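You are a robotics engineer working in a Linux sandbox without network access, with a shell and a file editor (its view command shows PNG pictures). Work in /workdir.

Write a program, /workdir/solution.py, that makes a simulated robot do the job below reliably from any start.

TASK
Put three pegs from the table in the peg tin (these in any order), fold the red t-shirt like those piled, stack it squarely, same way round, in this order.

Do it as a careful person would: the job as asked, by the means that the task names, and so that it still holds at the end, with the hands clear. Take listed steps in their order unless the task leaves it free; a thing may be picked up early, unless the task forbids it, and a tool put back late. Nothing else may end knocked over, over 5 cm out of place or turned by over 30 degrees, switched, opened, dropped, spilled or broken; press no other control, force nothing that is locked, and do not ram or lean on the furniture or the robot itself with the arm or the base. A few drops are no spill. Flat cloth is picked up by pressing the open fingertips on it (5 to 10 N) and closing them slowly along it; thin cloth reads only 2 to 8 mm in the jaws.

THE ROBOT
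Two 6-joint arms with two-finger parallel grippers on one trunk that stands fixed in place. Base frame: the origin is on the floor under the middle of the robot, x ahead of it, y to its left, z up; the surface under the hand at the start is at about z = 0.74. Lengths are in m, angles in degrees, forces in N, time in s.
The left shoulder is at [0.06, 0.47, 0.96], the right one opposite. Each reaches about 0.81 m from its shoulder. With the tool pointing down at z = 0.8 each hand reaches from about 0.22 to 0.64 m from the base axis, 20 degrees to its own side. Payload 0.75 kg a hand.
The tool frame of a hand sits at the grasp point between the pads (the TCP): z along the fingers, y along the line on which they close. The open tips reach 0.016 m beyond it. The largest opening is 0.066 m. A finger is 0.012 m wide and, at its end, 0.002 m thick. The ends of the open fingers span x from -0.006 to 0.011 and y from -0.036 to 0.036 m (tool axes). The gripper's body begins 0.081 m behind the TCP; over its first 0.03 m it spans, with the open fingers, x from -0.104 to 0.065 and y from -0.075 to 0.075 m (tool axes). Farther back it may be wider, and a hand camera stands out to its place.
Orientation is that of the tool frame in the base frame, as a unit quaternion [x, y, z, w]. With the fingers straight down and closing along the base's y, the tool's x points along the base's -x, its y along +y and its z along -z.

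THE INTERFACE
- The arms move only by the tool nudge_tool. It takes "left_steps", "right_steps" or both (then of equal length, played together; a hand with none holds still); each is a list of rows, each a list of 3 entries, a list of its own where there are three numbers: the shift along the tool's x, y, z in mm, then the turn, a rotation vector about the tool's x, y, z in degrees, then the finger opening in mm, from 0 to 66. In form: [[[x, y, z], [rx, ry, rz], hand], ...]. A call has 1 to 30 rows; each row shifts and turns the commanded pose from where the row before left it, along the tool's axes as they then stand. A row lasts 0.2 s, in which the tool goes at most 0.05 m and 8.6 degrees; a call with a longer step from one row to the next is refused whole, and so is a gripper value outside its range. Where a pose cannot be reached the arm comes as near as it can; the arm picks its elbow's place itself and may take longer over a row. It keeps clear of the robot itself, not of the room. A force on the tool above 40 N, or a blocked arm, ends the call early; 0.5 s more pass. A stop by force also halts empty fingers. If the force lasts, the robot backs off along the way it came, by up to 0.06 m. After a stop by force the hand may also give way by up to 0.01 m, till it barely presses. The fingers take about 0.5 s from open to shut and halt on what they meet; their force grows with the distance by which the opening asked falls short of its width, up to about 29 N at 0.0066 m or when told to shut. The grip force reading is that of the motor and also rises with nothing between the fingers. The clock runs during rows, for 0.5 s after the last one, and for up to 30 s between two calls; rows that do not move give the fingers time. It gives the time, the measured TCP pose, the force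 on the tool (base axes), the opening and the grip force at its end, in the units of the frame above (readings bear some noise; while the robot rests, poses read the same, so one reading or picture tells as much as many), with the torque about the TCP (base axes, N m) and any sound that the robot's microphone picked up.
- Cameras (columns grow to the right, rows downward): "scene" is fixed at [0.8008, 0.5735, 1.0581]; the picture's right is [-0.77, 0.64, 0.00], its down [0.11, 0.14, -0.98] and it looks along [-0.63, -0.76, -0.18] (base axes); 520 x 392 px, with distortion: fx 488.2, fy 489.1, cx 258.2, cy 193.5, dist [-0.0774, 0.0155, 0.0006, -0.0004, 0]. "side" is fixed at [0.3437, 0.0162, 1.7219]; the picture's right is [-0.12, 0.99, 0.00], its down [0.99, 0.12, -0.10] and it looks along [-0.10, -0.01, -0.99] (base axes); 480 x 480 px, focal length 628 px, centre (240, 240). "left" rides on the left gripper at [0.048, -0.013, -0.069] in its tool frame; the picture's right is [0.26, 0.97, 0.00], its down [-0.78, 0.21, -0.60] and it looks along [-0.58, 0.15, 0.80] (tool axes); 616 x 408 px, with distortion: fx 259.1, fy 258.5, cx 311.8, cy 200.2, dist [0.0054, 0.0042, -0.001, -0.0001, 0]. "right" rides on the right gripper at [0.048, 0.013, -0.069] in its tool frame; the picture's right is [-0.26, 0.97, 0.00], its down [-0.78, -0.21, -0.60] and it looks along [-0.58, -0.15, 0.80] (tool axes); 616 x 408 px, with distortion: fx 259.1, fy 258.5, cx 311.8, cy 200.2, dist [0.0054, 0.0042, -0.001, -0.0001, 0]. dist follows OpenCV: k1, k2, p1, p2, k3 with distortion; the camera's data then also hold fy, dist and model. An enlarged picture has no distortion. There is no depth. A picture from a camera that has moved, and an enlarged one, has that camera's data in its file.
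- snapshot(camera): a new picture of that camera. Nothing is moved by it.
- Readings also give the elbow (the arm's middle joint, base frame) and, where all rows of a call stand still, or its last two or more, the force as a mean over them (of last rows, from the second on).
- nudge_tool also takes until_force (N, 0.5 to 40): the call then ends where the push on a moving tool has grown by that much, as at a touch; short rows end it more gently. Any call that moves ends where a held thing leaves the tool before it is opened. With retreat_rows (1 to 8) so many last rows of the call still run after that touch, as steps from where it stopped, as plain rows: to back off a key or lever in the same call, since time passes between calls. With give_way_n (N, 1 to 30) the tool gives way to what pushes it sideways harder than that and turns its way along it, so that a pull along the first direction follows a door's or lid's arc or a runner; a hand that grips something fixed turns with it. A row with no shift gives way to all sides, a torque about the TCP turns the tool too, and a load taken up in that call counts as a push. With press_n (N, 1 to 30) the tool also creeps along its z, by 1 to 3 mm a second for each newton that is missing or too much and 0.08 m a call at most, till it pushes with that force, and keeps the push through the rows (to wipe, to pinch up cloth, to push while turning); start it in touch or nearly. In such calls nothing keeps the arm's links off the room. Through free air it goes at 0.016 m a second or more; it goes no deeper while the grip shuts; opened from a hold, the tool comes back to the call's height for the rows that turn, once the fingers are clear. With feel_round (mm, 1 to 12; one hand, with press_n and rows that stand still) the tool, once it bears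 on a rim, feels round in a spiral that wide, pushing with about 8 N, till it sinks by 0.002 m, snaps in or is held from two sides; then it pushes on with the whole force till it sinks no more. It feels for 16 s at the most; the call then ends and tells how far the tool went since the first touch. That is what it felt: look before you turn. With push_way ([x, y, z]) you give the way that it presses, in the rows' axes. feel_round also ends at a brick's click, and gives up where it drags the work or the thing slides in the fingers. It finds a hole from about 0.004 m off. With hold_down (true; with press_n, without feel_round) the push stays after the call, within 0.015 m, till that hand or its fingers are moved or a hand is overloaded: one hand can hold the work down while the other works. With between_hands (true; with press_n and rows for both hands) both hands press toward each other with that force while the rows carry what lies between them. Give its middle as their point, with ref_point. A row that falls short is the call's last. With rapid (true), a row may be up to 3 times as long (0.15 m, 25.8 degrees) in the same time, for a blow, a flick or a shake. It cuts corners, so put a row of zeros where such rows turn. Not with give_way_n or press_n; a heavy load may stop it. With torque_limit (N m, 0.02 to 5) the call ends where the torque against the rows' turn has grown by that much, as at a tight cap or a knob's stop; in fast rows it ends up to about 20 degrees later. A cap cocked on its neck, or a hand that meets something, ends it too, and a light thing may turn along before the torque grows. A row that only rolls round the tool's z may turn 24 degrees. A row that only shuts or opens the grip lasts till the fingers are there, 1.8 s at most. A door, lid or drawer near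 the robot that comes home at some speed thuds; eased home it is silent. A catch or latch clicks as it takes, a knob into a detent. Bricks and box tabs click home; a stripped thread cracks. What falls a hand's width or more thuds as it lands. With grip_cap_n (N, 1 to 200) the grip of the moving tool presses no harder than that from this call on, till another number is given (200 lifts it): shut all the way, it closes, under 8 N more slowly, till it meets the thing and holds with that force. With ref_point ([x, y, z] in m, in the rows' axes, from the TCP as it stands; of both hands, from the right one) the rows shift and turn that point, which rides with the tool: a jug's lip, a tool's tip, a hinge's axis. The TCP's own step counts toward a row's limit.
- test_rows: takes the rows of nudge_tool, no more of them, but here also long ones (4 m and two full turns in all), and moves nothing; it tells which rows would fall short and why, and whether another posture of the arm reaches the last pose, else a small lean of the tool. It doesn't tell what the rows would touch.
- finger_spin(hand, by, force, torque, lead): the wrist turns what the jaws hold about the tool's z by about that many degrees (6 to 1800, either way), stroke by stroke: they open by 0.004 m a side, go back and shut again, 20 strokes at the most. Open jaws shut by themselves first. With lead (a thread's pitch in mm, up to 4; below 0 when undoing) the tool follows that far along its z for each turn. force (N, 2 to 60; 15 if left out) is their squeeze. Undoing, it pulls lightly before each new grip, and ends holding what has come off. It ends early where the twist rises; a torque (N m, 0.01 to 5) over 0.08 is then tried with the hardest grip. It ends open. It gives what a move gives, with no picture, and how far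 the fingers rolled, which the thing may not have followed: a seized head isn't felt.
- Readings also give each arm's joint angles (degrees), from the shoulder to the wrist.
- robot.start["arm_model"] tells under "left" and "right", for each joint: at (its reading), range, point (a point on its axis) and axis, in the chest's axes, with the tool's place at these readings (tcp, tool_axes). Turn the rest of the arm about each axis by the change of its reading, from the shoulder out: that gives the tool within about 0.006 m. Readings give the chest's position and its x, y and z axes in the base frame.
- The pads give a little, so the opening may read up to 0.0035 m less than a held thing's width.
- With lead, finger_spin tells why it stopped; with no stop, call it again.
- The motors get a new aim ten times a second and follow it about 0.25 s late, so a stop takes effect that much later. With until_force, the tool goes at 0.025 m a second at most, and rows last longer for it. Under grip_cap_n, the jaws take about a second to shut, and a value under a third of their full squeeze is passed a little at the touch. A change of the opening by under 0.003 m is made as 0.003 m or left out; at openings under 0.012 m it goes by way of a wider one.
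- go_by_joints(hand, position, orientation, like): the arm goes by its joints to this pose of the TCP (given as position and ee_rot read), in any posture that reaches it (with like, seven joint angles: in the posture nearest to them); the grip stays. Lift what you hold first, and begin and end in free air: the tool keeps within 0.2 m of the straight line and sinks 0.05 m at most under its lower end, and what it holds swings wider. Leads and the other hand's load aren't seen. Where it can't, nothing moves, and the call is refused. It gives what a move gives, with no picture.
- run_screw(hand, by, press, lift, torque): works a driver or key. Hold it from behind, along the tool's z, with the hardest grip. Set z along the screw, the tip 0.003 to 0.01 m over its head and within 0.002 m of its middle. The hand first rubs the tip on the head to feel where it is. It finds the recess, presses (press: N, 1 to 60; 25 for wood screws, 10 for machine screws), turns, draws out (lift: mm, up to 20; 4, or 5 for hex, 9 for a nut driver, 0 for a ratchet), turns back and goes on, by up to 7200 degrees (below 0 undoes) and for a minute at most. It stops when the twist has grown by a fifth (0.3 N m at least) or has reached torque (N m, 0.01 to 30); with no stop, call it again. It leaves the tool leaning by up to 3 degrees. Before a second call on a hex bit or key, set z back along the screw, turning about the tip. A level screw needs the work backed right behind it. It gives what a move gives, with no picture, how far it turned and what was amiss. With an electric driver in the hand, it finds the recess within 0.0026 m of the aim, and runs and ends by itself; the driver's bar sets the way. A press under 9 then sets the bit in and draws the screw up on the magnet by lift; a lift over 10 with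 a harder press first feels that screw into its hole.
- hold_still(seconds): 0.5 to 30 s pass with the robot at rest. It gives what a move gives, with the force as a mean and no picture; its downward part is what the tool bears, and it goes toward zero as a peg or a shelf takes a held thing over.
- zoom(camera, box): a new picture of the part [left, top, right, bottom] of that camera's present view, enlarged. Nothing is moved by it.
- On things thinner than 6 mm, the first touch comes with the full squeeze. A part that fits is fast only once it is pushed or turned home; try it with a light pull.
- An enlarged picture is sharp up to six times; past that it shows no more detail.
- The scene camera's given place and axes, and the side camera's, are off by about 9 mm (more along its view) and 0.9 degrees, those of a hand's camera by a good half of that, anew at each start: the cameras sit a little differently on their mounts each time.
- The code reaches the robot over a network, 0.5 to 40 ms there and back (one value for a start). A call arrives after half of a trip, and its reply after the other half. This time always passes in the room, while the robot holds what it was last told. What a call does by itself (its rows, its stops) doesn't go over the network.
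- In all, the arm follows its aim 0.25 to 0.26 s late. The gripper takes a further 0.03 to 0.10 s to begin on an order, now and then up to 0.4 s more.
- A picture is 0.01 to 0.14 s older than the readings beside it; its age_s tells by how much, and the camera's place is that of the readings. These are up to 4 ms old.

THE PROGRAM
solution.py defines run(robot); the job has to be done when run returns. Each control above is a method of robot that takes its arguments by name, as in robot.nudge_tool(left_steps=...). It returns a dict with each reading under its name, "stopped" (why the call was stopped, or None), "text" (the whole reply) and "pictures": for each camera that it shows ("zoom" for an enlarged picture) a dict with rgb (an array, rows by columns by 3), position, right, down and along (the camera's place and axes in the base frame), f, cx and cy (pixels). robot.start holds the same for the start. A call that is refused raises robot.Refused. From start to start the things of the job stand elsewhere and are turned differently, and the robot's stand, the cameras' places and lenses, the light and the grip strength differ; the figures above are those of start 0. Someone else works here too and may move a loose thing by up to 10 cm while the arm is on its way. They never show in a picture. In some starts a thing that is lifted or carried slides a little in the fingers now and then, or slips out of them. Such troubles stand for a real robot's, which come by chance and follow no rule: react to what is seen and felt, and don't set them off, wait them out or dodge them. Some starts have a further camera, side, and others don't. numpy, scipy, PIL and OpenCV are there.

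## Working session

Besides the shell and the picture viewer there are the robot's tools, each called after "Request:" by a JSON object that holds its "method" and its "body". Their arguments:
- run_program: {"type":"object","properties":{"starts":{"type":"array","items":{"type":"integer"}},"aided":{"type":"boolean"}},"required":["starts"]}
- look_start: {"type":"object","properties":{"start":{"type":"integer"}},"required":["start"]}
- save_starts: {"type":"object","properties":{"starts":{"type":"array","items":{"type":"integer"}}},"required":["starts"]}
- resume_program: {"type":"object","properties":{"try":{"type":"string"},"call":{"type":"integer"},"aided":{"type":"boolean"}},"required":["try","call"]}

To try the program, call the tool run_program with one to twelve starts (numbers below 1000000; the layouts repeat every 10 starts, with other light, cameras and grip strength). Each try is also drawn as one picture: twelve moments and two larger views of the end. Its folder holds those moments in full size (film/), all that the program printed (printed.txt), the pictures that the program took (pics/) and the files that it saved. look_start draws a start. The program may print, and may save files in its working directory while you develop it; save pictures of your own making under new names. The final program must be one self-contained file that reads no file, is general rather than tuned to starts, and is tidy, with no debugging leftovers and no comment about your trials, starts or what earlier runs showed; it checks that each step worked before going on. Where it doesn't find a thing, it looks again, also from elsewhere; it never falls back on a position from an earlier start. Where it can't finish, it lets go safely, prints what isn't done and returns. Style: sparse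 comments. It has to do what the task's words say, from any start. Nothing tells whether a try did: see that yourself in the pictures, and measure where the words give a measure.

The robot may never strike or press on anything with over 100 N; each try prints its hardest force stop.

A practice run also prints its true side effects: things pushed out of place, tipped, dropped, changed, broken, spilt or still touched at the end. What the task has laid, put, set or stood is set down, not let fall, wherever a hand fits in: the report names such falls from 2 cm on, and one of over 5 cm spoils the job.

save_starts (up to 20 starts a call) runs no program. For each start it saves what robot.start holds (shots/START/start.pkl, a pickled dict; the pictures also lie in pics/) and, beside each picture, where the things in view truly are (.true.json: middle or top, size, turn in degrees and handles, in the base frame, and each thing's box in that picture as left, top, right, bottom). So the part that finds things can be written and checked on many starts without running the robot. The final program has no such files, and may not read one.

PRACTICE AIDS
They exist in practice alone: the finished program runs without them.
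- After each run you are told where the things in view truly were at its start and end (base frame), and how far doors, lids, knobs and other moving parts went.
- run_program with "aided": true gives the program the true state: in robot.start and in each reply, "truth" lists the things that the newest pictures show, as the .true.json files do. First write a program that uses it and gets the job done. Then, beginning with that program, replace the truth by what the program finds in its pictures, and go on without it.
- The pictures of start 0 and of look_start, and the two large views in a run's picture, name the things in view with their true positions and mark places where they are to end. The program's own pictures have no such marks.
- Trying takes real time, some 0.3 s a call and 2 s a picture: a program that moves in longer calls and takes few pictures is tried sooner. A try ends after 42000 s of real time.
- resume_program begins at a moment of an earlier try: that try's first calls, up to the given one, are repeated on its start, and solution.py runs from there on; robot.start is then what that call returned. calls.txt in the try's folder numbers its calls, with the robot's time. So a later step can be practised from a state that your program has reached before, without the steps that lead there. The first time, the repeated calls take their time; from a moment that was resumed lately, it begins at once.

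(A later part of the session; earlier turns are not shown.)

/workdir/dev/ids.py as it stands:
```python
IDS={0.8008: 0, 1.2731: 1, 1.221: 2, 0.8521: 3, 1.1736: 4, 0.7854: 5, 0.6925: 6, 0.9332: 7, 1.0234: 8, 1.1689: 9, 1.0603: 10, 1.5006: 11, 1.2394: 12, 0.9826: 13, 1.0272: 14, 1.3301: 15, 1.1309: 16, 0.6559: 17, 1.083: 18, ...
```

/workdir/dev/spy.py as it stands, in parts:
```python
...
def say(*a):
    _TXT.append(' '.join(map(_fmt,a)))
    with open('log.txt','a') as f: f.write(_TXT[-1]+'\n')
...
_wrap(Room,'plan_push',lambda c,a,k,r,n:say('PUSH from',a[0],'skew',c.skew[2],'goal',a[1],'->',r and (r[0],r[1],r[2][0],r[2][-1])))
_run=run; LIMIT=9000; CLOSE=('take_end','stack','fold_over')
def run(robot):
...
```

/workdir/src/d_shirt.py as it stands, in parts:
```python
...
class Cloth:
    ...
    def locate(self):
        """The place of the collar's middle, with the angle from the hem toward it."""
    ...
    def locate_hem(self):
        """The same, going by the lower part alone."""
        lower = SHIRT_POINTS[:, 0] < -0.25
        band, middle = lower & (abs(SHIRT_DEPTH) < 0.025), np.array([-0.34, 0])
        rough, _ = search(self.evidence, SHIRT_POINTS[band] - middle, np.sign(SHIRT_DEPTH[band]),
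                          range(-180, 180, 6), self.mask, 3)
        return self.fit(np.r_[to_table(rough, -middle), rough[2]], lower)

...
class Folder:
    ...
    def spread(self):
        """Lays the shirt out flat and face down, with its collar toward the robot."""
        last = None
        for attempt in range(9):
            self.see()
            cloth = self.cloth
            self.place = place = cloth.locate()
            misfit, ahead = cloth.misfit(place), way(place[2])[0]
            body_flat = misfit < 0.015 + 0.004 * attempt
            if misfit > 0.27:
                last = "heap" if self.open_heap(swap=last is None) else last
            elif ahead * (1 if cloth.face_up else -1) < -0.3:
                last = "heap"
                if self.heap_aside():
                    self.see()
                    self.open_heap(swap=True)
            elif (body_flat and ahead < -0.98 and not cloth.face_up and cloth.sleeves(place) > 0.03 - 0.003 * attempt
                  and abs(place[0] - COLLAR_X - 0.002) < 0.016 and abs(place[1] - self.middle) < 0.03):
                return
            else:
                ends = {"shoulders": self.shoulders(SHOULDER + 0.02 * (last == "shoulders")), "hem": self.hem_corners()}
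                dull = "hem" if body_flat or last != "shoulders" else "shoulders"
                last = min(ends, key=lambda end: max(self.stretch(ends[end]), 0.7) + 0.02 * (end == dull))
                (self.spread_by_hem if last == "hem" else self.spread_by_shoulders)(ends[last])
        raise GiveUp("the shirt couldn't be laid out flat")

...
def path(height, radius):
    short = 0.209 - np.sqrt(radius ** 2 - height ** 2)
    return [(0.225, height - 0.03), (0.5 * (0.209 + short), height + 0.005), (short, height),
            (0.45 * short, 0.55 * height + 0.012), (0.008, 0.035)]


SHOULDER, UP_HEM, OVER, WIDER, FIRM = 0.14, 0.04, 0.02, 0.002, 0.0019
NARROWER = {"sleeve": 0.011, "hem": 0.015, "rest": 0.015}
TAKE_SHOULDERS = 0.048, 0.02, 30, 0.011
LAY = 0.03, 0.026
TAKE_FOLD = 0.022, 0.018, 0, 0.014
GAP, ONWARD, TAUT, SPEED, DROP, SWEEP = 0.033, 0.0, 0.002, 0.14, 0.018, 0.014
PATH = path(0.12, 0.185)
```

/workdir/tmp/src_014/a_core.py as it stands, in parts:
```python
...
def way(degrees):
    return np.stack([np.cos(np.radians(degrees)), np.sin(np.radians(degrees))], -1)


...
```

View /workdir/tmp/a.png

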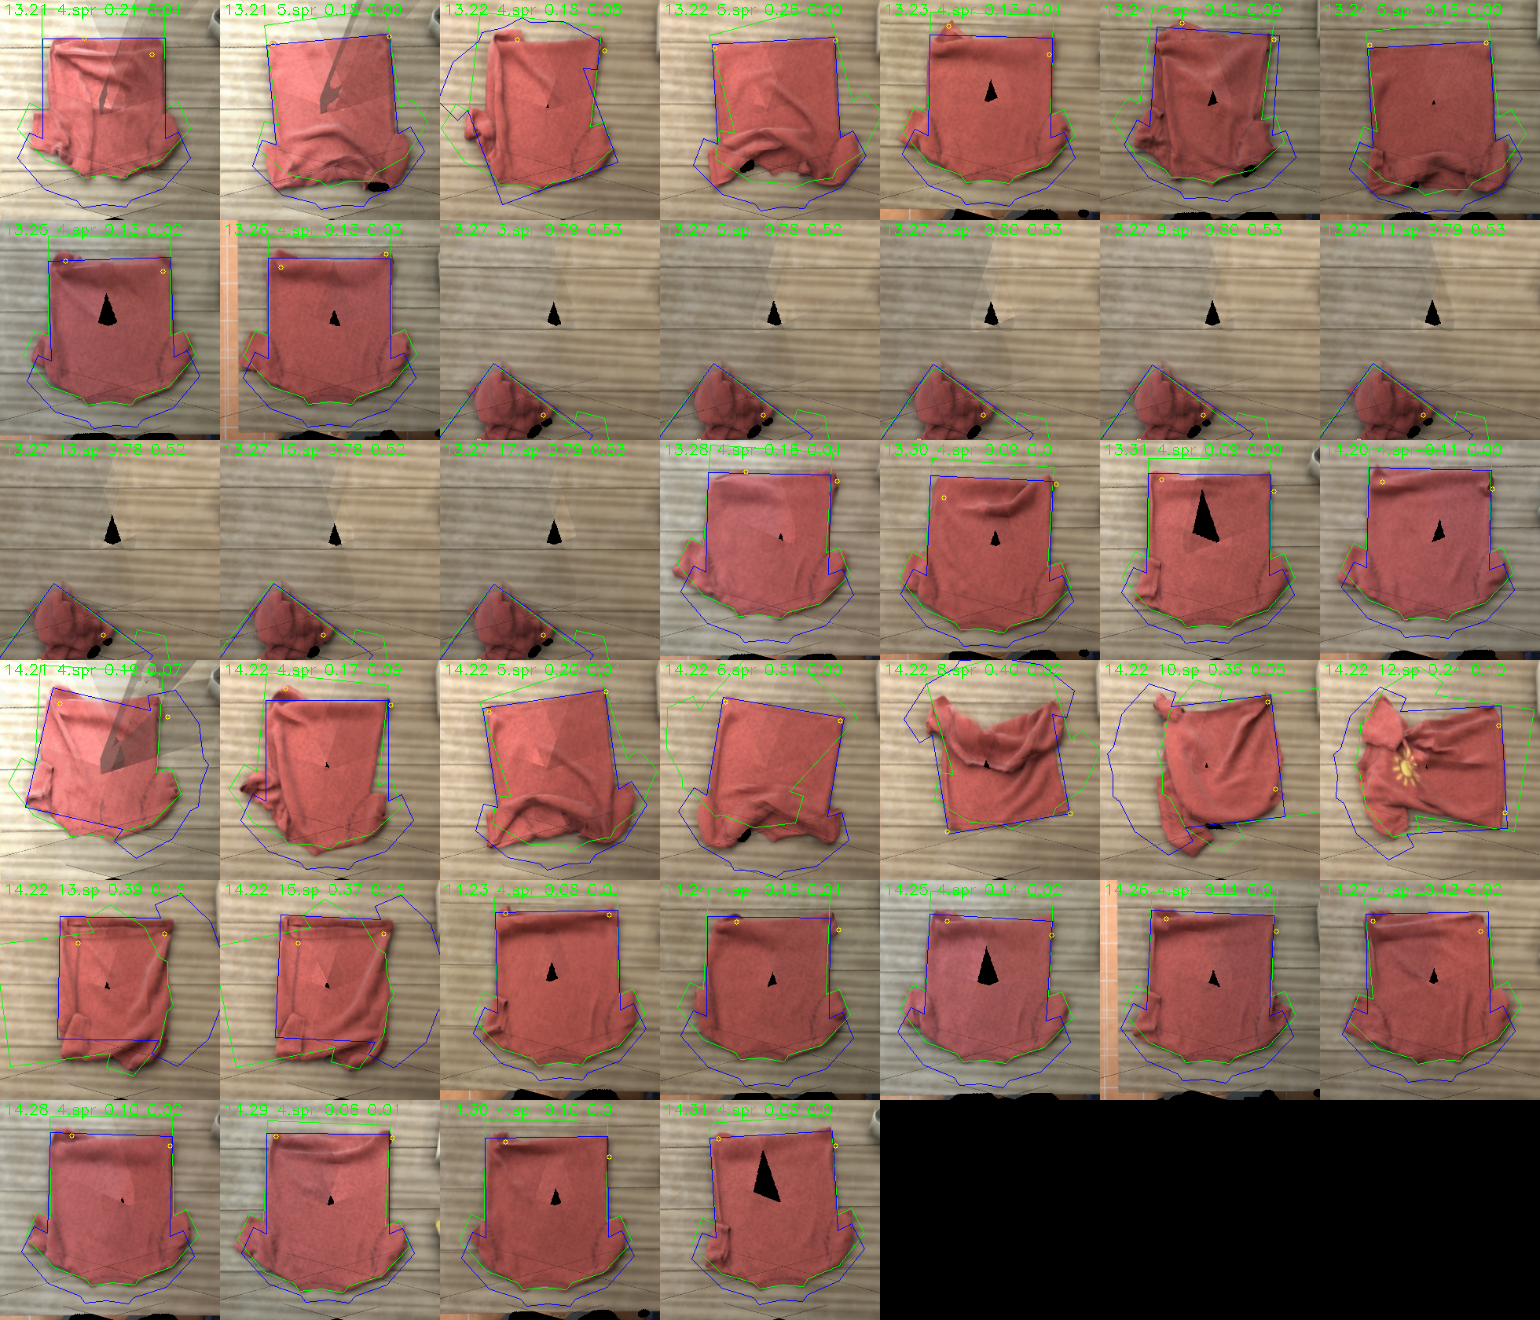

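```bash
cd /workdir; grep -h "SEE.*work" runs/014_start2[0356]/log.txt | cut -c1-120; python - <<'E'
def sub(f,a,b,n=1):
    s=open(f).read(); assert s.count(a)>=1,(f,a); open(f,'w').write(s.replace(a,b,n))
D='src/d_shirt.py'
sub(D,'''            self.place = place = cloth.locate()
            misfit, ahead = cloth.misfit(place), way(place[2])[0]
            body_flat = misfit < 0.015 + 0.004 * attempt
''','''            place, by_hem = cloth.locate(), cloth.locate_hem()
            misfit = cloth.misfit(place)
            body_flat = misfit < 0.015 + 0.004 * attempt
            hem_alone = misfit > (0.05 if last == "shoulders" else 0.27) and cloth.misfit(by_hem, -0.25) < 0.03
            self.place = place = by_hem if hem_alone else place
            ahead = way(place[2])[0]
''')
sub(D,"            if misfit > 0.27:\n","            if misfit > 0.27 and not hem_alone:\n")
sub(D,'''dull = "hem" if body_flat or last != "shoulders" else "shoulders"''','''dull = "shoulders" if hem_alone or last == "shoulders" and not body_flat else "hem"''')
E
cat > dev/exp17.py <<'E'
def variant(S):
    N=lambda a,b:dict(NARROWER=dict(sleeve=a,hem=b,rest=b))
    V={0:{},
       1:dict(PATH=path(.08,.19),TAKE_SHOULDERS=(.055,.02,30,.011),LAY=(.04,.02)),
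       2:dict(PATH=path(.14,.185),TAKE_FOLD=(.028,.018,0,.014),LAY=(.024,.03),SHOULDER=.13),
       3:dict(PATH=path(.10,.18),TAKE_SHOULDERS=(.042,.018,30,.013),TAKE_FOLD=(.022,.018,20,.014),OVER=.015),
       4:dict(PATH=path(.12,.175),TAKE_SHOULDERS=(.05,.022,15,.011),TAKE_FOLD=(.016,.016,0,.016),UP_HEM=.06),
       5:dict(PATH=path(.10,.195),TAKE_SHOULDERS=(.048,.016,40,.011),TAKE_FOLD=(.022,.024,0,.018),DROP=.025,SHOULDER=.13),
       6:dict(PATH=path(.16,.185),LAY=(.036,.032),TAKE_FOLD=(.028,.014,0,.018),SPEED=.2,**N(.009,.013)),
       7:dict(PATH=path(.06,.195),TAKE_SHOULDERS=(.055,.024,30,.009),TAKE_FOLD=(.034,.02,0,.014),SWEEP=.022,OVER=.025),
       8:dict(PATH=path(.12,.195),LAY=(.05,.02),TAKE_FOLD=(.022,.012,0,.014),TAUT=.005,UP_HEM=.025,SHOULDER=.13),
       9:dict(PATH=path(.10,.185),TAKE_SHOULDERS=(.062,.022,25,.009),SPEED=.22,ONWARD=.008,**N(.014,.018)),
       10:dict(PATH=path(.14,.195),TAKE_SHOULDERS=(.048,.014,30,.011),TAKE_FOLD=(.028,.022,20,.014),DROP=.012,WIDER=.006),
       11:dict(PATH=path(.08,.18),LAY=(.03,.014),TAKE_FOLD=(.018,.018,0,.02),SWEEP=.006,DROP=.03,SHOULDER=.13)}[((S or 28)-28)%12]
    globals().update(V); say('VARIANT',S,V)
E
sed -i 's/LIMIT=9000/LIMIT=7500/' dev/spy.py
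cat dev/build.sh; bash dev/build.sh dev/exp17.py; sed -n 1,112p dev/fake.py
```

```text
SEE 11.work [-0.0, 0.004, -0.023, -0.009] place [0.611, 0.037, 185.274] pile [0.376, 0.004, 4.865]
SEE 11.work [-0.016, -0.011, -0.011, -0.008] place [0.61, 0.022, 188.259] pile [0.379, -0.025, 4.764]
SEE 12.work [-0.017, -0.006, -0.004, -0.006] place [0.607, 0.034, 184.399] pile [0.348, 0.008, 3.652]
SEE 12.work [-0.019, -0.005, -0.014, 0.005] place [0.58, 0.036, 182.77] pile [0.348, 0.017, 4.97]
#!/bin/sh
# usage: dev/build.sh dev/expN.py
cd /workdir; cat src/[a-y]_*.py dev/ids.py dev/spy.py $1 > solution.py; python -m pyflakes solution.py 2>/dev/null; python -c "import ast;ast.parse(open('solution.py').read())"
# dry run of solution.py against a kinematic stub with drawn pictures (catches typos and reach problems)
import json,os,importlib.util,time
exec(open('/workdir/dev/load.py').read())
import traceback
def m_who(): return '<'.join([f.name for f in traceback.extract_stack()[::-1] if f.name not in('m_who','nudge_tool','call','move','travel','_w','run','<module>')][:3])
def tips(p,R): return p+R@TIP
class Fake:
    class Refused(Exception): pass
    def __init__(s,k,slip=()):
        s.start=pickle.load(open(f'/workdir/shots/{k}/start.pkl','rb')); s.slip=slip; s.takes=0
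        T={(t['name'],tuple(t['centre'])):t for f in sorted(glob.glob(f'/workdir/shots/{k%10}/pics/*.true.json')) for t in json.load(open(f))['things'] if 'centre' in t}
        get=lambda n:[np.r_[t['centre'][:2],t.get('yaw',0)] for t in T.values() if t['name']==n]
        s.pegs=get('peg'); s.tin=get('peg tin')[0]; s.pile=get('folded yellow t-shirt')[0]+[0,0,90]
        t=[t for t in T.values() if t['name']=='red t-shirt'][0]; oc=np.array(t['own_corners'])[:,:2]; c=np.array(t['centre'][:2])
        s.cloth=SPOTS[filled(cv2.convexHull(np.float32([oc[1],oc[0]+.35*(oc[0]-c),c+.09*unit(2*c-oc[0]-oc[1]),oc[2]]))[:,0])]; s.cz=TABLE+.004
        s.o=dict(s.start); s.arm={h:Arm(h,s.start) for h in HANDS}; s.held={}; s.g={h:66 for h in HANDS}
        s.P={h:(np.array(s.o[h+'_position']),Rotation.from_quat(s.o[h+'_ee_rot']).as_matrix()) for h in HANDS}
        s.mount={}
        for h in HANDS:
            p=s.start['pictures'][h]; t,R=s.P[h]; s.mount[h]=(R.T@(p['position']-t),R.T@np.array([p['right'],p['down'],p['along']]).T)
        rng=np.random.default_rng(k); s.wood=np.exp(blur(rng.normal(size=(ROWS,COLUMNS)),2)*.6)[...,None]*[170,158,137.]
        s.wood[(SPOTS[...,0]<.18)|(SPOTS[...,1]>.34)]=(60,60,60)
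        s.pics=dict(s.start['pictures']); s.start['pictures']=dict(s.pics,**{h:s.snapshot(h)['pictures'][h] for h in HANDS})
    def snapshot(s,camera):
        if camera not in HANDS: return {'pictures':{camera:s.pics[camera]},'text':'','stopped':None}
        t,R=s.P[camera]; p=dict(s.pics[camera]); C=t+R@s.mount[camera][0]; A=R@s.mount[camera][1]
        K=np.array([[p['f'],0,p['cx']],[0,p['fy'],p['cy']],[0,0,1]]); im=np.full((408,616,3),60,np.float32)
        def put(col,mask,z):
            H=np.array([[0,-CELL,CORNER[0]],[-CELL,0,CORNER[1]],[0,0,z]]); H[:,2]-=C
            mask=mask&(SPOTS@A[:2,2]>C@A[:,2]-z*A[2,2]+.02)
            m=cv2.warpPerspective(np.float32(mask),K@A.T@H,(616,408))[...,None]
            if np.ndim(col)==3: col=cv2.warpPerspective(np.float32(col),K@A.T@H,(616,408))
            im[:]=im*(1-m)+m*col
        box=lambda p,l,w,r=0: box_depth(to_thing(p,SPOTS),l,w,r)
        put(s.wood,np.ones((ROWS,COLUMNS),bool),TABLE); d=box(s.tin,.138,.108,.012)
        put((170,175,175),d>0,TABLE+.004)
        for z in(.008,.016): put((40,90,200),np.any([box(q,.08,.017)>0 for q in s.pegs],0),TABLE+z)
        for z in(.01,.02,.03): put((170,175,175),(d>0)&(d<.008),TABLE+z)
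        put((230,235,235),(d>0)&(d<.004),TABLE+.04)
        m=box(s.pile,.229,.189)>0; put((40,90,200),m,TABLE+.012)
        put((200,180,80),m,TABLE+.034); put((160,144,64),m&(abs(norm(SPOTS-to_table(s.pile,[.12,0]))-.05)<.002),TABLE+.04)
        m=np.zeros((ROWS,COLUMNS),bool); i=np.clip(np.rint(cell(s.cloth)).astype(int),0,[ROWS-1,COLUMNS-1]); m[i[:,0],i[:,1]]=1
        put((190,80,80),grow(grow(m,2),-2),s.cz)
        real=s.pics[camera]['rgb']; f=largest(grow(real.mean(2)<70,-4)&(np.arange(616)<300))|largest(grow(real.mean(2)<70,-4)&(np.arange(616)>320)); f[:110]=0; im[f]=30
        p.update(rgb=np.uint8(im.clip(0,255)),position=C.tolist(),right=A[:,0].tolist(),down=A[:,1].tolist(),along=A[:,2].tolist(),dist=[0.]*5)
        return {'pictures':{camera:p},'text':'','stopped':None}
    def bad(s,h,p,R):
        a=s.arm[h]; return not a.reaches(a.true_pose(p,R),-.002) or (lambda q:q[4]>base_lean(q)+4)(a.true_pose(p,R))
    def test_rows(s,**k):
        for h in HANDS:
            p,R=s.P[h]
            for d,r,g in k.get(h+'_steps',[]):
                p=p+R@d/1000; R=R@spin(np.radians(r))
                if s.bad(h,p,R): return {'text':'would fall short'}
        return {'text':'every row is in reach'}
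    def hold_still(s,seconds): return s.o
    def nudge_tool(s,**k):
        hs=[h for h in HANDS if h+'_steps' in k]; n=len(k[hs[0]+'_steps']); assert 0<n<=30; worst=(1,); text=''; m=3 if k.get('rapid') else 1
        for i in range(n):
            for h in hs:
                d,r,g=k[h+'_steps'][i]; p,R=s.P[h]
                assert norm(d)<=50*m and norm(r)<=8.6*m and 0<=g<=66,(d,r,g)
                p=p+R@d/1000; R=R@spin(np.radians(r))
                if s.bad(h,p,R): text='out of reach'; print('  REACH',m_who(),h,s.arm[h].true_pose(p,R).round(3).tolist()); continue
                s.P[h]=p,R; t=tips(p,R); yaw=s.arm[h].true_pose(p,R)[3]; H=s.held.get(h)
                if t[2]<TABLE+.03 and g>60 and box_depth(to_thing(s.pile,t[:2]),.229,.189)>-.0095:
                    if getattr(s,'push',None) is None: s.push=(h,to_thing([*t[:2],yaw],s.pile[:2]+(box_depth(to_thing(s.pile,t[:2]),.229,.189)+.009)*way(wrap(s.pile[2],bearing(s.pile[:2]-t[:2]),90))),s.pile[2]-yaw,to_thing(s.pile,s.cloth))
                    s.pile=np.r_[to_table([*t[:2],yaw],s.push[1]),yaw+s.push[2]]
                    if s.cz>TABLE+.04: s.cloth=to_table(s.pile,s.push[3])
                    s.last=t
                elif getattr(s,'push',None) and s.push[0]==h and t[2]>TABLE+.03: s.push=None
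                if g==0 and s.g[h]>0:
                    for j,q in enumerate(s.pegs):
                        if norm(q[:2]-t[:2])<.015 and t[2]<TABLE+.02: s.held[h]=dict(kind='peg',j=j,yaw=yaw-q[2],w=.0147)
                    if h not in s.held and abs(box_depth(to_thing(s.tin,t[:2]),.138,.108))<.012 and t[2]<TABLE+.04: s.held[h]=dict(kind='tin',off=s.tin[:2]-t[:2],w=.002)
                    if h not in s.held and norm(s.cloth-t[:2]).min()<.015 and t[2]<s.cz+.02:
                        s.takes+=1
                        if s.takes not in s.slip: s.held[h]=dict(kind='cloth',at=t[:2],top=0,w=.003,yaw=yaw,two=len(hs)==2)
                elif H and g>0:
                    del s.held[h]
                    if H['kind']=='peg': s.pegs[H['j']]=np.r_[t[:2],yaw-H['yaw']]
                    if H['kind']=='tin':
                        for q in s.pegs: q[:2]+=(t[:2]+H['off']-s.tin[:2])*(norm(q[:2]-s.tin[:2])<.06)
                        s.tin[:2]=t[:2]+H['off']
                    if H['kind']=='cloth':
                        mv=t[:2]-H['at']; o=tips(*s.P[HANDS[h=='left']]); mid=(t+o)/2; two=H['two']
                        if two and box_depth(to_thing(s.pile,mid[:2]),.25,.2)>0:
                            s.cloth=to_table(s.pile,lattice(.225,.185,.002)); s.cz=TABLE+.055
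                        elif H['top']>1.11:
                            if h=='left':
                                far=mid[0]>.45; sh=abs(t[1]-o[1])<.2815 or abs(t[1]-o[1])>.287
                                s.cloth=SPOTS[filled(to_table([mid[0]-.388,mid[1],182] if far else [mid[0]-.048,mid[1],178] if sh else [mid[0]+.388,mid[1],-2],SHIRT))]
                        elif two and abs(t[0]-o[0])>.15:
                            s.cloth=SPOTS[filled(np.array([[.265,-.02],[.51,-.02],[.45,.22],[.32,.22]]))]
                        elif norm(mv)>.02:
                            e=(s.cloth-(t[:2]+H['at'])/2)@unit(mv); f=(e<0)&(norm(s.cloth-H['at'])<.2+.2*two)&(h=='left' or not two); s.cloth[f]-=2*e[f,None]*unit(mv)
                elif H and H['kind']=='cloth': H['top']=max(H['top'],t[2])
                s.g[h]=g
            if text: break
            gap=hand_gap(*[s.arm[h].true_pose(*s.P[h]) for h in HANDS])
            if gap<min(.03,worst[0]): worst=(round(gap,3),i,n,*[s.arm[h].true_pose(*s.P[h]).round(2).tolist() for h in HANDS])
        if worst[0]<1: print('  GAP',m_who(),*worst)
        o=dict(s.o,text=text,stopped=None,t=round(s.o['t']+.5+.2*n,1),pictures={})
        for h in HANDS:
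            p,R=s.P[h]; o[h+'_position']=(p+[0,0,max(TABLE-tips(p,R)[2],0)]).tolist(); o[h+'_ee_rot']=Rotation.from_matrix(R).as_quat().tolist()
            o[h+'_gripper_width']=max(s.g[h]/1000,s.held.get(h,{}).get('w',0))
        s.o=o; return o
for k in sys.argv[1].split(','):
    os.system(f'rm -rf /workdir/runs/fake{k}; mkdir /workdir/runs/fake{k}'); os.chdir(f'/workdir/runs/fake{k}')
    sp=importlib.util.spec_from_file_location('s','/workdir/solution.py'); m=importlib.util.module_from_spec(sp); sp.loader.exec_module(m)
    r=Fake(int(k),[int(x) for x in sys.argv[2:]]); t0=time.time(); m.run(r)
    q=to_thing(r.pile,r.cloth); print(k,'sim',r.o['t'],'real',round(time.time()-t0),'cloth',q.min(0).round(3),q.max(0).round(3),'pegs in',sum(box_depth(to_thing(r.tin,p[:2]),.13,.1)>0 for p in r.pegs))
```

```bash
cd /workdir && wc -l src/*.py solution.py && cat dev/exp17.py && cat dev/build.sh
```

```text
   309 src/a_core.py
   359 src/b_vision.py
   392 src/c_pegs.py
   510 src/d_shirt.py
    40 src/e_run.py
  1710 solution.py
  3320 total
def variant(S):
    N=lambda a,b:dict(NARROWER=dict(sleeve=a,hem=b,rest=b))
    V={0:{},
       1:dict(PATH=path(.08,.19),TAKE_SHOULDERS=(.055,.02,30,.011),LAY=(.04,.02)),
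       2:dict(PATH=path(.14,.185),TAKE_FOLD=(.028,.018,0,.014),LAY=(.024,.03),SHOULDER=.13),
       3:dict(PATH=path(.10,.18),TAKE_SHOULDERS=(.042,.018,30,.013),TAKE_FOLD=(.022,.018,20,.014),OVER=.015),
       4:dict(PATH=path(.12,.175),TAKE_SHOULDERS=(.05,.022,15,.011),TAKE_FOLD=(.016,.016,0,.016),UP_HEM=.06),
       5:dict(PATH=path(.10,.195),TAKE_SHOULDERS=(.048,.016,40,.011),TAKE_FOLD=(.022,.024,0,.018),DROP=.025,SHOULDER=.13),
       6:dict(PATH=path(.16,.185),LAY=(.036,.032),TAKE_FOLD=(.028,.014,0,.018),SPEED=.2,**N(.009,.013)),
       7:dict(PATH=path(.06,.195),TAKE_SHOULDERS=(.055,.024,30,.009),TAKE_FOLD=(.034,.02,0,.014),SWEEP=.022,OVER=.025),
       8:dict(PATH=path(.12,.195),LAY=(.05,.02),TAKE_FOLD=(.022,.012,0,.014),TAUT=.005,UP_HEM=.025,SHOULDER=.13),
       9:dict(PATH=path(.10,.185),TAKE_SHOULDERS=(.062,.022,25,.009),SPEED=.22,ONWARD=.008,**N(.014,.018)),
       10:dict(PATH=path(.14,.195),TAKE_SHOULDERS=(.048,.014,30,.011),TAKE_FOLD=(.028,.022,20,.014),DROP=.012,WIDER=.006),
       11:dict(PATH=path(.08,.18),LAY=(.03,.014),TAKE_FOLD=(.018,.018,0,.02),SWEEP=.006,DROP=.03,SHOULDER=.13)}[((S or 28)-28)%12]
    globals().update(V); say('VARIANT',S,V)
#!/bin/sh
# usage: dev/build.sh dev/expN.py
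cd /workdir; cat src/[a-y]_*.py dev/ids.py dev/spy.py $1 > solution.py; python -m pyflakes solution.py 2>/dev/null; python -c "import ast;ast.parse(open('solution.py').read())"
```

```bash
cd /workdir && cat src/a_core.py
```

```text
"""Puts the pegs in the tin, then folds the red t-shirt and stacks it on the pile.

A pose is [x, y, z, yaw, lean_x, lean_y] of the point between the fingertips. With yaw 0 the
fingers close along y; the lean (degrees) is the way they point off the vertical.
A place is [x, y, angle] of a thing on the table.
"""
from itertools import combinations

import cv2
import numpy as np
from scipy import ndimage
from scipy.optimize import minimize
from scipy.spatial.distance import cdist
from scipy.spatial.transform import Rotation

HANDS = ("left", "right")
SIDE = {"left": 1, "right": -1}
TABLE = 0.74
TIP = np.array([0.002, 0.0, 0.016])
DOWN = np.diag([-1.0, 1.0, -1.0])
UP = np.array([0.0, 0.0, 1.0, 0.0, 0.0, 0.0])
OPEN = 66.0
BASE_EDGE = 0.245


class GiveUp(Exception):
    pass


def norm(v):
    return np.linalg.norm(v, axis=-1)


def unit(v):
    return v / norm(v)


def way(degrees):
    return np.stack([np.cos(np.radians(degrees)), np.sin(np.radians(degrees))], -1)


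def bearing(v):
    return np.degrees(np.arctan2(v[..., 1], v[..., 0]))


def wrap(angle, about=0.0, period=360.0):
    return (angle - about + period / 2) % period - period / 2 + about


def spin(vector):
    return cv2.Rodrigues(np.asarray(vector, float))[0]


def to_table(place, points):
    c, s = way(place[2])
    return np.asarray(points, float) @ [[c, s], [-s, c]] + place[:2]


def to_thing(place, points):
    c, s = way(place[2])
    return (np.asarray(points, float) - place[:2]) @ [[c, -s], [s, c]]


def pose(xy, z, yaw, lean=0.0, toward=None):
    return np.r_[xy[0], xy[1], z, yaw, lean * way(yaw if toward is None else toward)]


def raised(p, z):
    return np.r_[p[:2], z, p[3:]]


def frame(p):
    """The TCP and the tool's axes for a pose."""
    axes = spin(np.radians([p[5], -p[4], 0])) @ spin([0, 0, np.radians(p[3])]) @ DOWN
    return p[:3] - axes @ TIP, axes


def base_lean(p):
    """How far ahead a hand may lean at that pose before its body meets the robot's base."""
    room = p[0] - BASE_EDGE - 0.015 * abs(way(p[3])[1]) + 0.35 * max(p[2] - 0.75, 0) + max(p[2] - 0.87, 0)
    return np.degrees(np.arcsin(np.clip(room / 0.1, -0.6, 1)))


def hand_body(p):
    """Points in the body of a hand at that pose: its fingers' rail, and its cameras."""
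    rail = np.mgrid[-0.03:0.03:3j, -0.075:0.075:7j, -0.14:-0.08:3j].reshape(3, -1)
    cameras = np.mgrid[-0.104:0.065:8j, -0.025:0.025:3j, -0.14:-0.08:3j].reshape(3, -1)
    tcp, axes = frame(p)
    return tcp + np.c_[rail, cameras].T @ axes.T


def hand_gap(first, second):
    return cdist(hand_body(first), hand_body(second)).min()


def off_table(p):
    return hand_body(raised(p, max(p[2], TABLE)))[:, 2].min() > TABLE + 0.004


# ---------------------------------------------------------------- arms

class Arm:
    """An arm's geometry, with the offsets of its six joints and of its camera's mount."""

    def __init__(self, name, start):
        model = start["arm_model"][name]
        points = np.array(model["point"])
        self.shoulder = points[1] + start["chest position"]
        self.upper = norm(points[3] - points[1])
        self.fore = norm(points[5] - points[3])
        self.hand = norm(model["tcp"] - points[5])
        self.offsets = np.zeros(12)

    def heading(self, xy):
        return bearing(np.asarray(xy)[..., :2] - self.shoulder[:2])

    def radius(self, xy):
        return norm(np.asarray(xy)[..., :2] - self.shoulder[:2])

    def joints(self, tcp, axes):
        """A point on each joint's axis, and the axes."""
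        wrist = tcp - self.hand * axes[:, 2]
        reach = wrist - self.shoulder
        across = unit(np.cross([0, 0, 1], reach))
        cosine = (self.upper ** 2 + reach @ reach - self.fore ** 2) / (2 * self.upper * norm(reach))
        elbow = self.shoulder + self.upper * spin(-across * np.arccos(min(cosine, 1))) @ unit(reach)
        fore = unit(wrist - elbow)
        bend = np.cross(fore, axes[:, 2])
        bend = unit(bend * np.sign(bend @ across) + 0.02 * across)
        return (np.array([self.shoulder, self.shoulder, elbow, wrist, wrist, wrist]),
                np.array([[0, 0, 1], across, across, fore, bend, axes[:, 2]]))

    def bend(self, tcp, axes, sign=1):
        """The turn and shift that take the hand from as read to as it is (or back, with -1)."""
        turn, shift = np.eye(3), np.zeros(3)
        for point, axis, angle in zip(*self.joints(tcp, axes), sign * self.offsets):
            step = spin(axis * angle)
            turn, shift = turn @ step, turn @ (point - step @ point) + shift
        return turn, shift

    def command(self, p):
        tcp, axes = frame(p)
        turn, shift = self.bend(tcp, axes, -1)
        return turn @ tcp + shift, turn @ axes

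    def true_pose(self, tcp, axes):
        turn, shift = self.bend(tcp, axes)
        tcp, axes = turn @ tcp + shift, turn @ axes
        lean = np.degrees(np.arccos(min(-axes[2, 2], 1))) * way(bearing(axes[:, 2]))
        upright = spin(np.radians([-lean[1], lean[0], 0])) @ axes
        yaw = wrap(bearing(-upright[:, 0]), self.heading(tcp - self.hand * axes[:, 2]))
        return np.r_[tcp + axes @ TIP, yaw, lean]

    def reaches(self, p, margin=0.008):
        tcp, axes = self.command(p)
        (_, _, elbow, wrist, _, _), (_, _, _, fore, bend, along) = self.joints(tcp, axes)
        return (norm(wrist - self.shoulder) < self.upper + self.fore - 0.002 - margin
                and elbow[2] - self.shoulder[2] > self.upper * np.cos(np.radians(79))
                and fore @ along > np.cos(np.radians(122))
                and bend @ axes[:, 1] > np.cos(np.radians(166))
                and abs(p[3] - self.heading(wrist)) < 170)

    def leaning(self, xy, z, yaw, least=0, most=46, toward=None):
        """The most upright pose there that is in reach, or None."""
        poses = (pose(xy, z, yaw, lean, toward) for lean in range(int(least), most, 2))
        return next((p for p in poses if self.reaches(p - 0.012 * UP, 0.014)), None)

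    def eased(self, p):
        """The pose, leant and drawn in as far as is needed to reach it and to keep off the robot's base."""
        p, out = np.r_[p[:4], min(p[4], base_lean(p)), p[5]], way(self.heading(p))
        leant = (p + np.r_[-short * out, 0, 0, lean * out]
                 for short in (0, 0.006, 0.012, 0.02, 0.03) for lean in range(0, 90, 2))
        return next((q for q in leant if self.reaches(q) and off_table(q)), p)

    def stance(self, wish, slack=0):
        """The pose in reach that is most like the one wished for, with the fingertips nearly level."""
        turn, ahead, aside = np.mgrid[-slack:slack + 1:10, -48:49:3, -30:31:3].reshape(3, -1)
        yaw = wish[3] + turn
        lean = ahead[:, None] * way(yaw) + aside[:, None] * way(yaw + 90)
        poses = np.c_[np.tile(wish[:3], (len(yaw), 1)), yaw, lean]
        wrists = wish[:2] - 0.2 * np.radians(lean)
        for k in np.argsort(0.4 * abs(turn) + norm(lean - wish[4:]) + 1.5 * abs(aside), kind="stable"):
            if (self.radius(wrists[k]) < self.upper + self.fore + 0.01 and lean[k, 0] <= base_lean(poses[k])
                    and self.reaches(poses[k] - 0.01 * UP, 0.012)):
                return poses[k]
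        return self.eased(wish)


def leg(poses=None, grip=None, speed=0.22, rows=1):
    """A part of a move: the poses and openings to end with, by hand."""
    return poses or {}, grip or {}, speed, rows


class Body:
    """Moves the hands between true poses and takes their pictures."""

    def __init__(self, robot):
        self.robot = robot
        self.now = robot.start
        self.arm = {h: Arm(h, robot.start) for h in HANDS}
        self.sent = {h: self.reading(h) for h in HANDS}
        self.grip = {h: OPEN for h in HANDS}

    def reading(self, hand):
        return (np.array(self.now[hand + "_position"]),
                Rotation.from_quat(self.now[hand + "_ee_rot"]).as_matrix())

    def at(self, hand):
        return self.arm[hand].true_pose(*self.reading(hand))

    def aim(self, hand):
        return self.arm[hand].true_pose(*self.sent[hand])

    def width(self, hand):
        return self.now[hand + "_gripper_width"]

    def lag(self, hand):
        """What must be added to a pose to make up for the joints' friction, going on as last moved."""
        return np.r_[np.clip((self.aim(hand) - self.at(hand))[:3], -0.025, 0.025), 0, 0, 0]

    def plan(self, legs, stride=1):
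        """For each hand that moves, its rows, each with the command that it ends at."""
        hands = [h for h in HANDS if any(h in poses or h in grip for poses, grip, _, _ in legs)]
        aim = {h: self.aim(h) for h in hands}
        sent, opening = dict(self.sent), dict(self.grip)
        plan = {h: [] for h in hands}
        for poses, grip, speed, count in legs:
            goal = {h: self.arm[h].eased(poses[h]) if h in poses else aim[h] for h in hands}
            for h in hands:
                change = goal[h] - aim[h]
                count = max(count, norm(change[:3]) / (0.2 * speed * stride))
                count = max(count, norm(change[3:]) / (7.8 * stride))
            count = int(np.ceil(count))
            for h in hands:
                widths = np.linspace(opening[h], grip.get(h, opening[h]), count + 1)
                for p, width in zip(np.linspace(aim[h], goal[h], count + 1)[1:], widths[1:]):
                    (was, axes), (tcp, new) = sent[h], self.arm[h].command(p)
                    shift = 1000 * (tcp - was) @ axes
                    turn = np.degrees(Rotation.from_matrix(axes.T @ new).as_rotvec())
                    if stride == 1:
                        shift *= min(1, 49.5 / (norm(shift) + 1e-9))
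                        turn *= min(1, 8.5 / (norm(turn) + 1e-9))
                    sent[h] = was + axes @ shift / 1000, axes @ spin(np.radians(turn))
                    plan[h].append(([shift.tolist(), turn.tolist(), float(width)], sent[h]))
                aim[h], opening[h] = goal[h], widths[-1]
        return plan

    def can(self, *legs):
        rows = {h + "_steps": [row for row, _ in rows][:30] for h, rows in self.plan(legs, 4).items()}
        try:
            return "fall short" not in self.robot.test_rows(**rows)["text"]
        except self.robot.Refused:
            return False

    def move(self, *legs, **options):
        """Plays the legs; False if the move was stopped or fell short."""
        plan = self.plan(legs)
        for first in range(0, len(next(iter(plan.values()))), 30):
            part = {h: rows[first:first + 30] for h, rows in plan.items()}
            try:
                self.now = self.robot.nudge_tool(
                    **{h + "_steps": [row for row, _ in rows] for h, rows in part.items()}, **options)
            except self.robot.Refused:
                return False
            arrived = not self.now["stopped"] and "out of reach" not in self.now["text"]
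            for h, rows in part.items():
                (_, _, self.grip[h]), self.sent[h] = rows[-1]
                (tcp, axes), (aim, wanted) = self.reading(h), self.sent[h]
                arrived &= norm(tcp - aim) < 0.06 and np.trace(axes.T @ wanted) > 2.97
            if not arrived:
                for h in part:
                    self.sent[h] = self.reading(h)
                    if self.width(h) > 0.025:
                        self.grip[h] = min(1000 * self.width(h), OPEN)
                return False
        return True

    def detour(self, starts, goals):
        """Poses to go by where the hands would else pass too near each other, or None."""
        pairs = np.linspace([starts[h] for h in HANDS], [goals[h] for h in HANDS], 9)[1:-1]
        left, right = min(pairs, key=lambda pair: hand_gap(*pair))
        if hand_gap(left, right) > 0.04:
            return None
        for gap in np.arange(0.015, 0.1, 0.015):
            apart = np.r_[gap * unit((left - right)[:2]), 0, 0, 0, 0]
            if hand_gap(left + apart, right - apart) > 0.06:
                break
        return {"left": left + apart, "right": right - apart}

    def travel(self, poses, grip=None, height=TABLE + 0.1):
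        """Goes to the poses, keeping the fingertips above that height on the way."""
        starts = {h: raised(self.aim(h), max(height * (h in poses), self.aim(h)[2])) for h in HANDS}
        goals = {h: raised(p, max(height, p[2])) for h, p in poses.items()}
        legs = []
        if any(self.aim(h)[2] < height - 0.01 for h in poses):
            legs.append(leg({h: starts[h] for h in poses}))
        via = self.detour(starts, {**starts, **goals})
        if via:
            legs.append(leg(via))
        legs.append(leg({**starts, **goals} if via else goals, grip))
        if any(p[2] < height for p in poses.values()):
            legs.append(leg(poses))
        return self.move(*legs)

    def look(self, hands=HANDS):
        return [View(self.robot.snapshot(camera=h)["pictures"][h], self.arm[h], self.reading(h))
                for h in hands]
```

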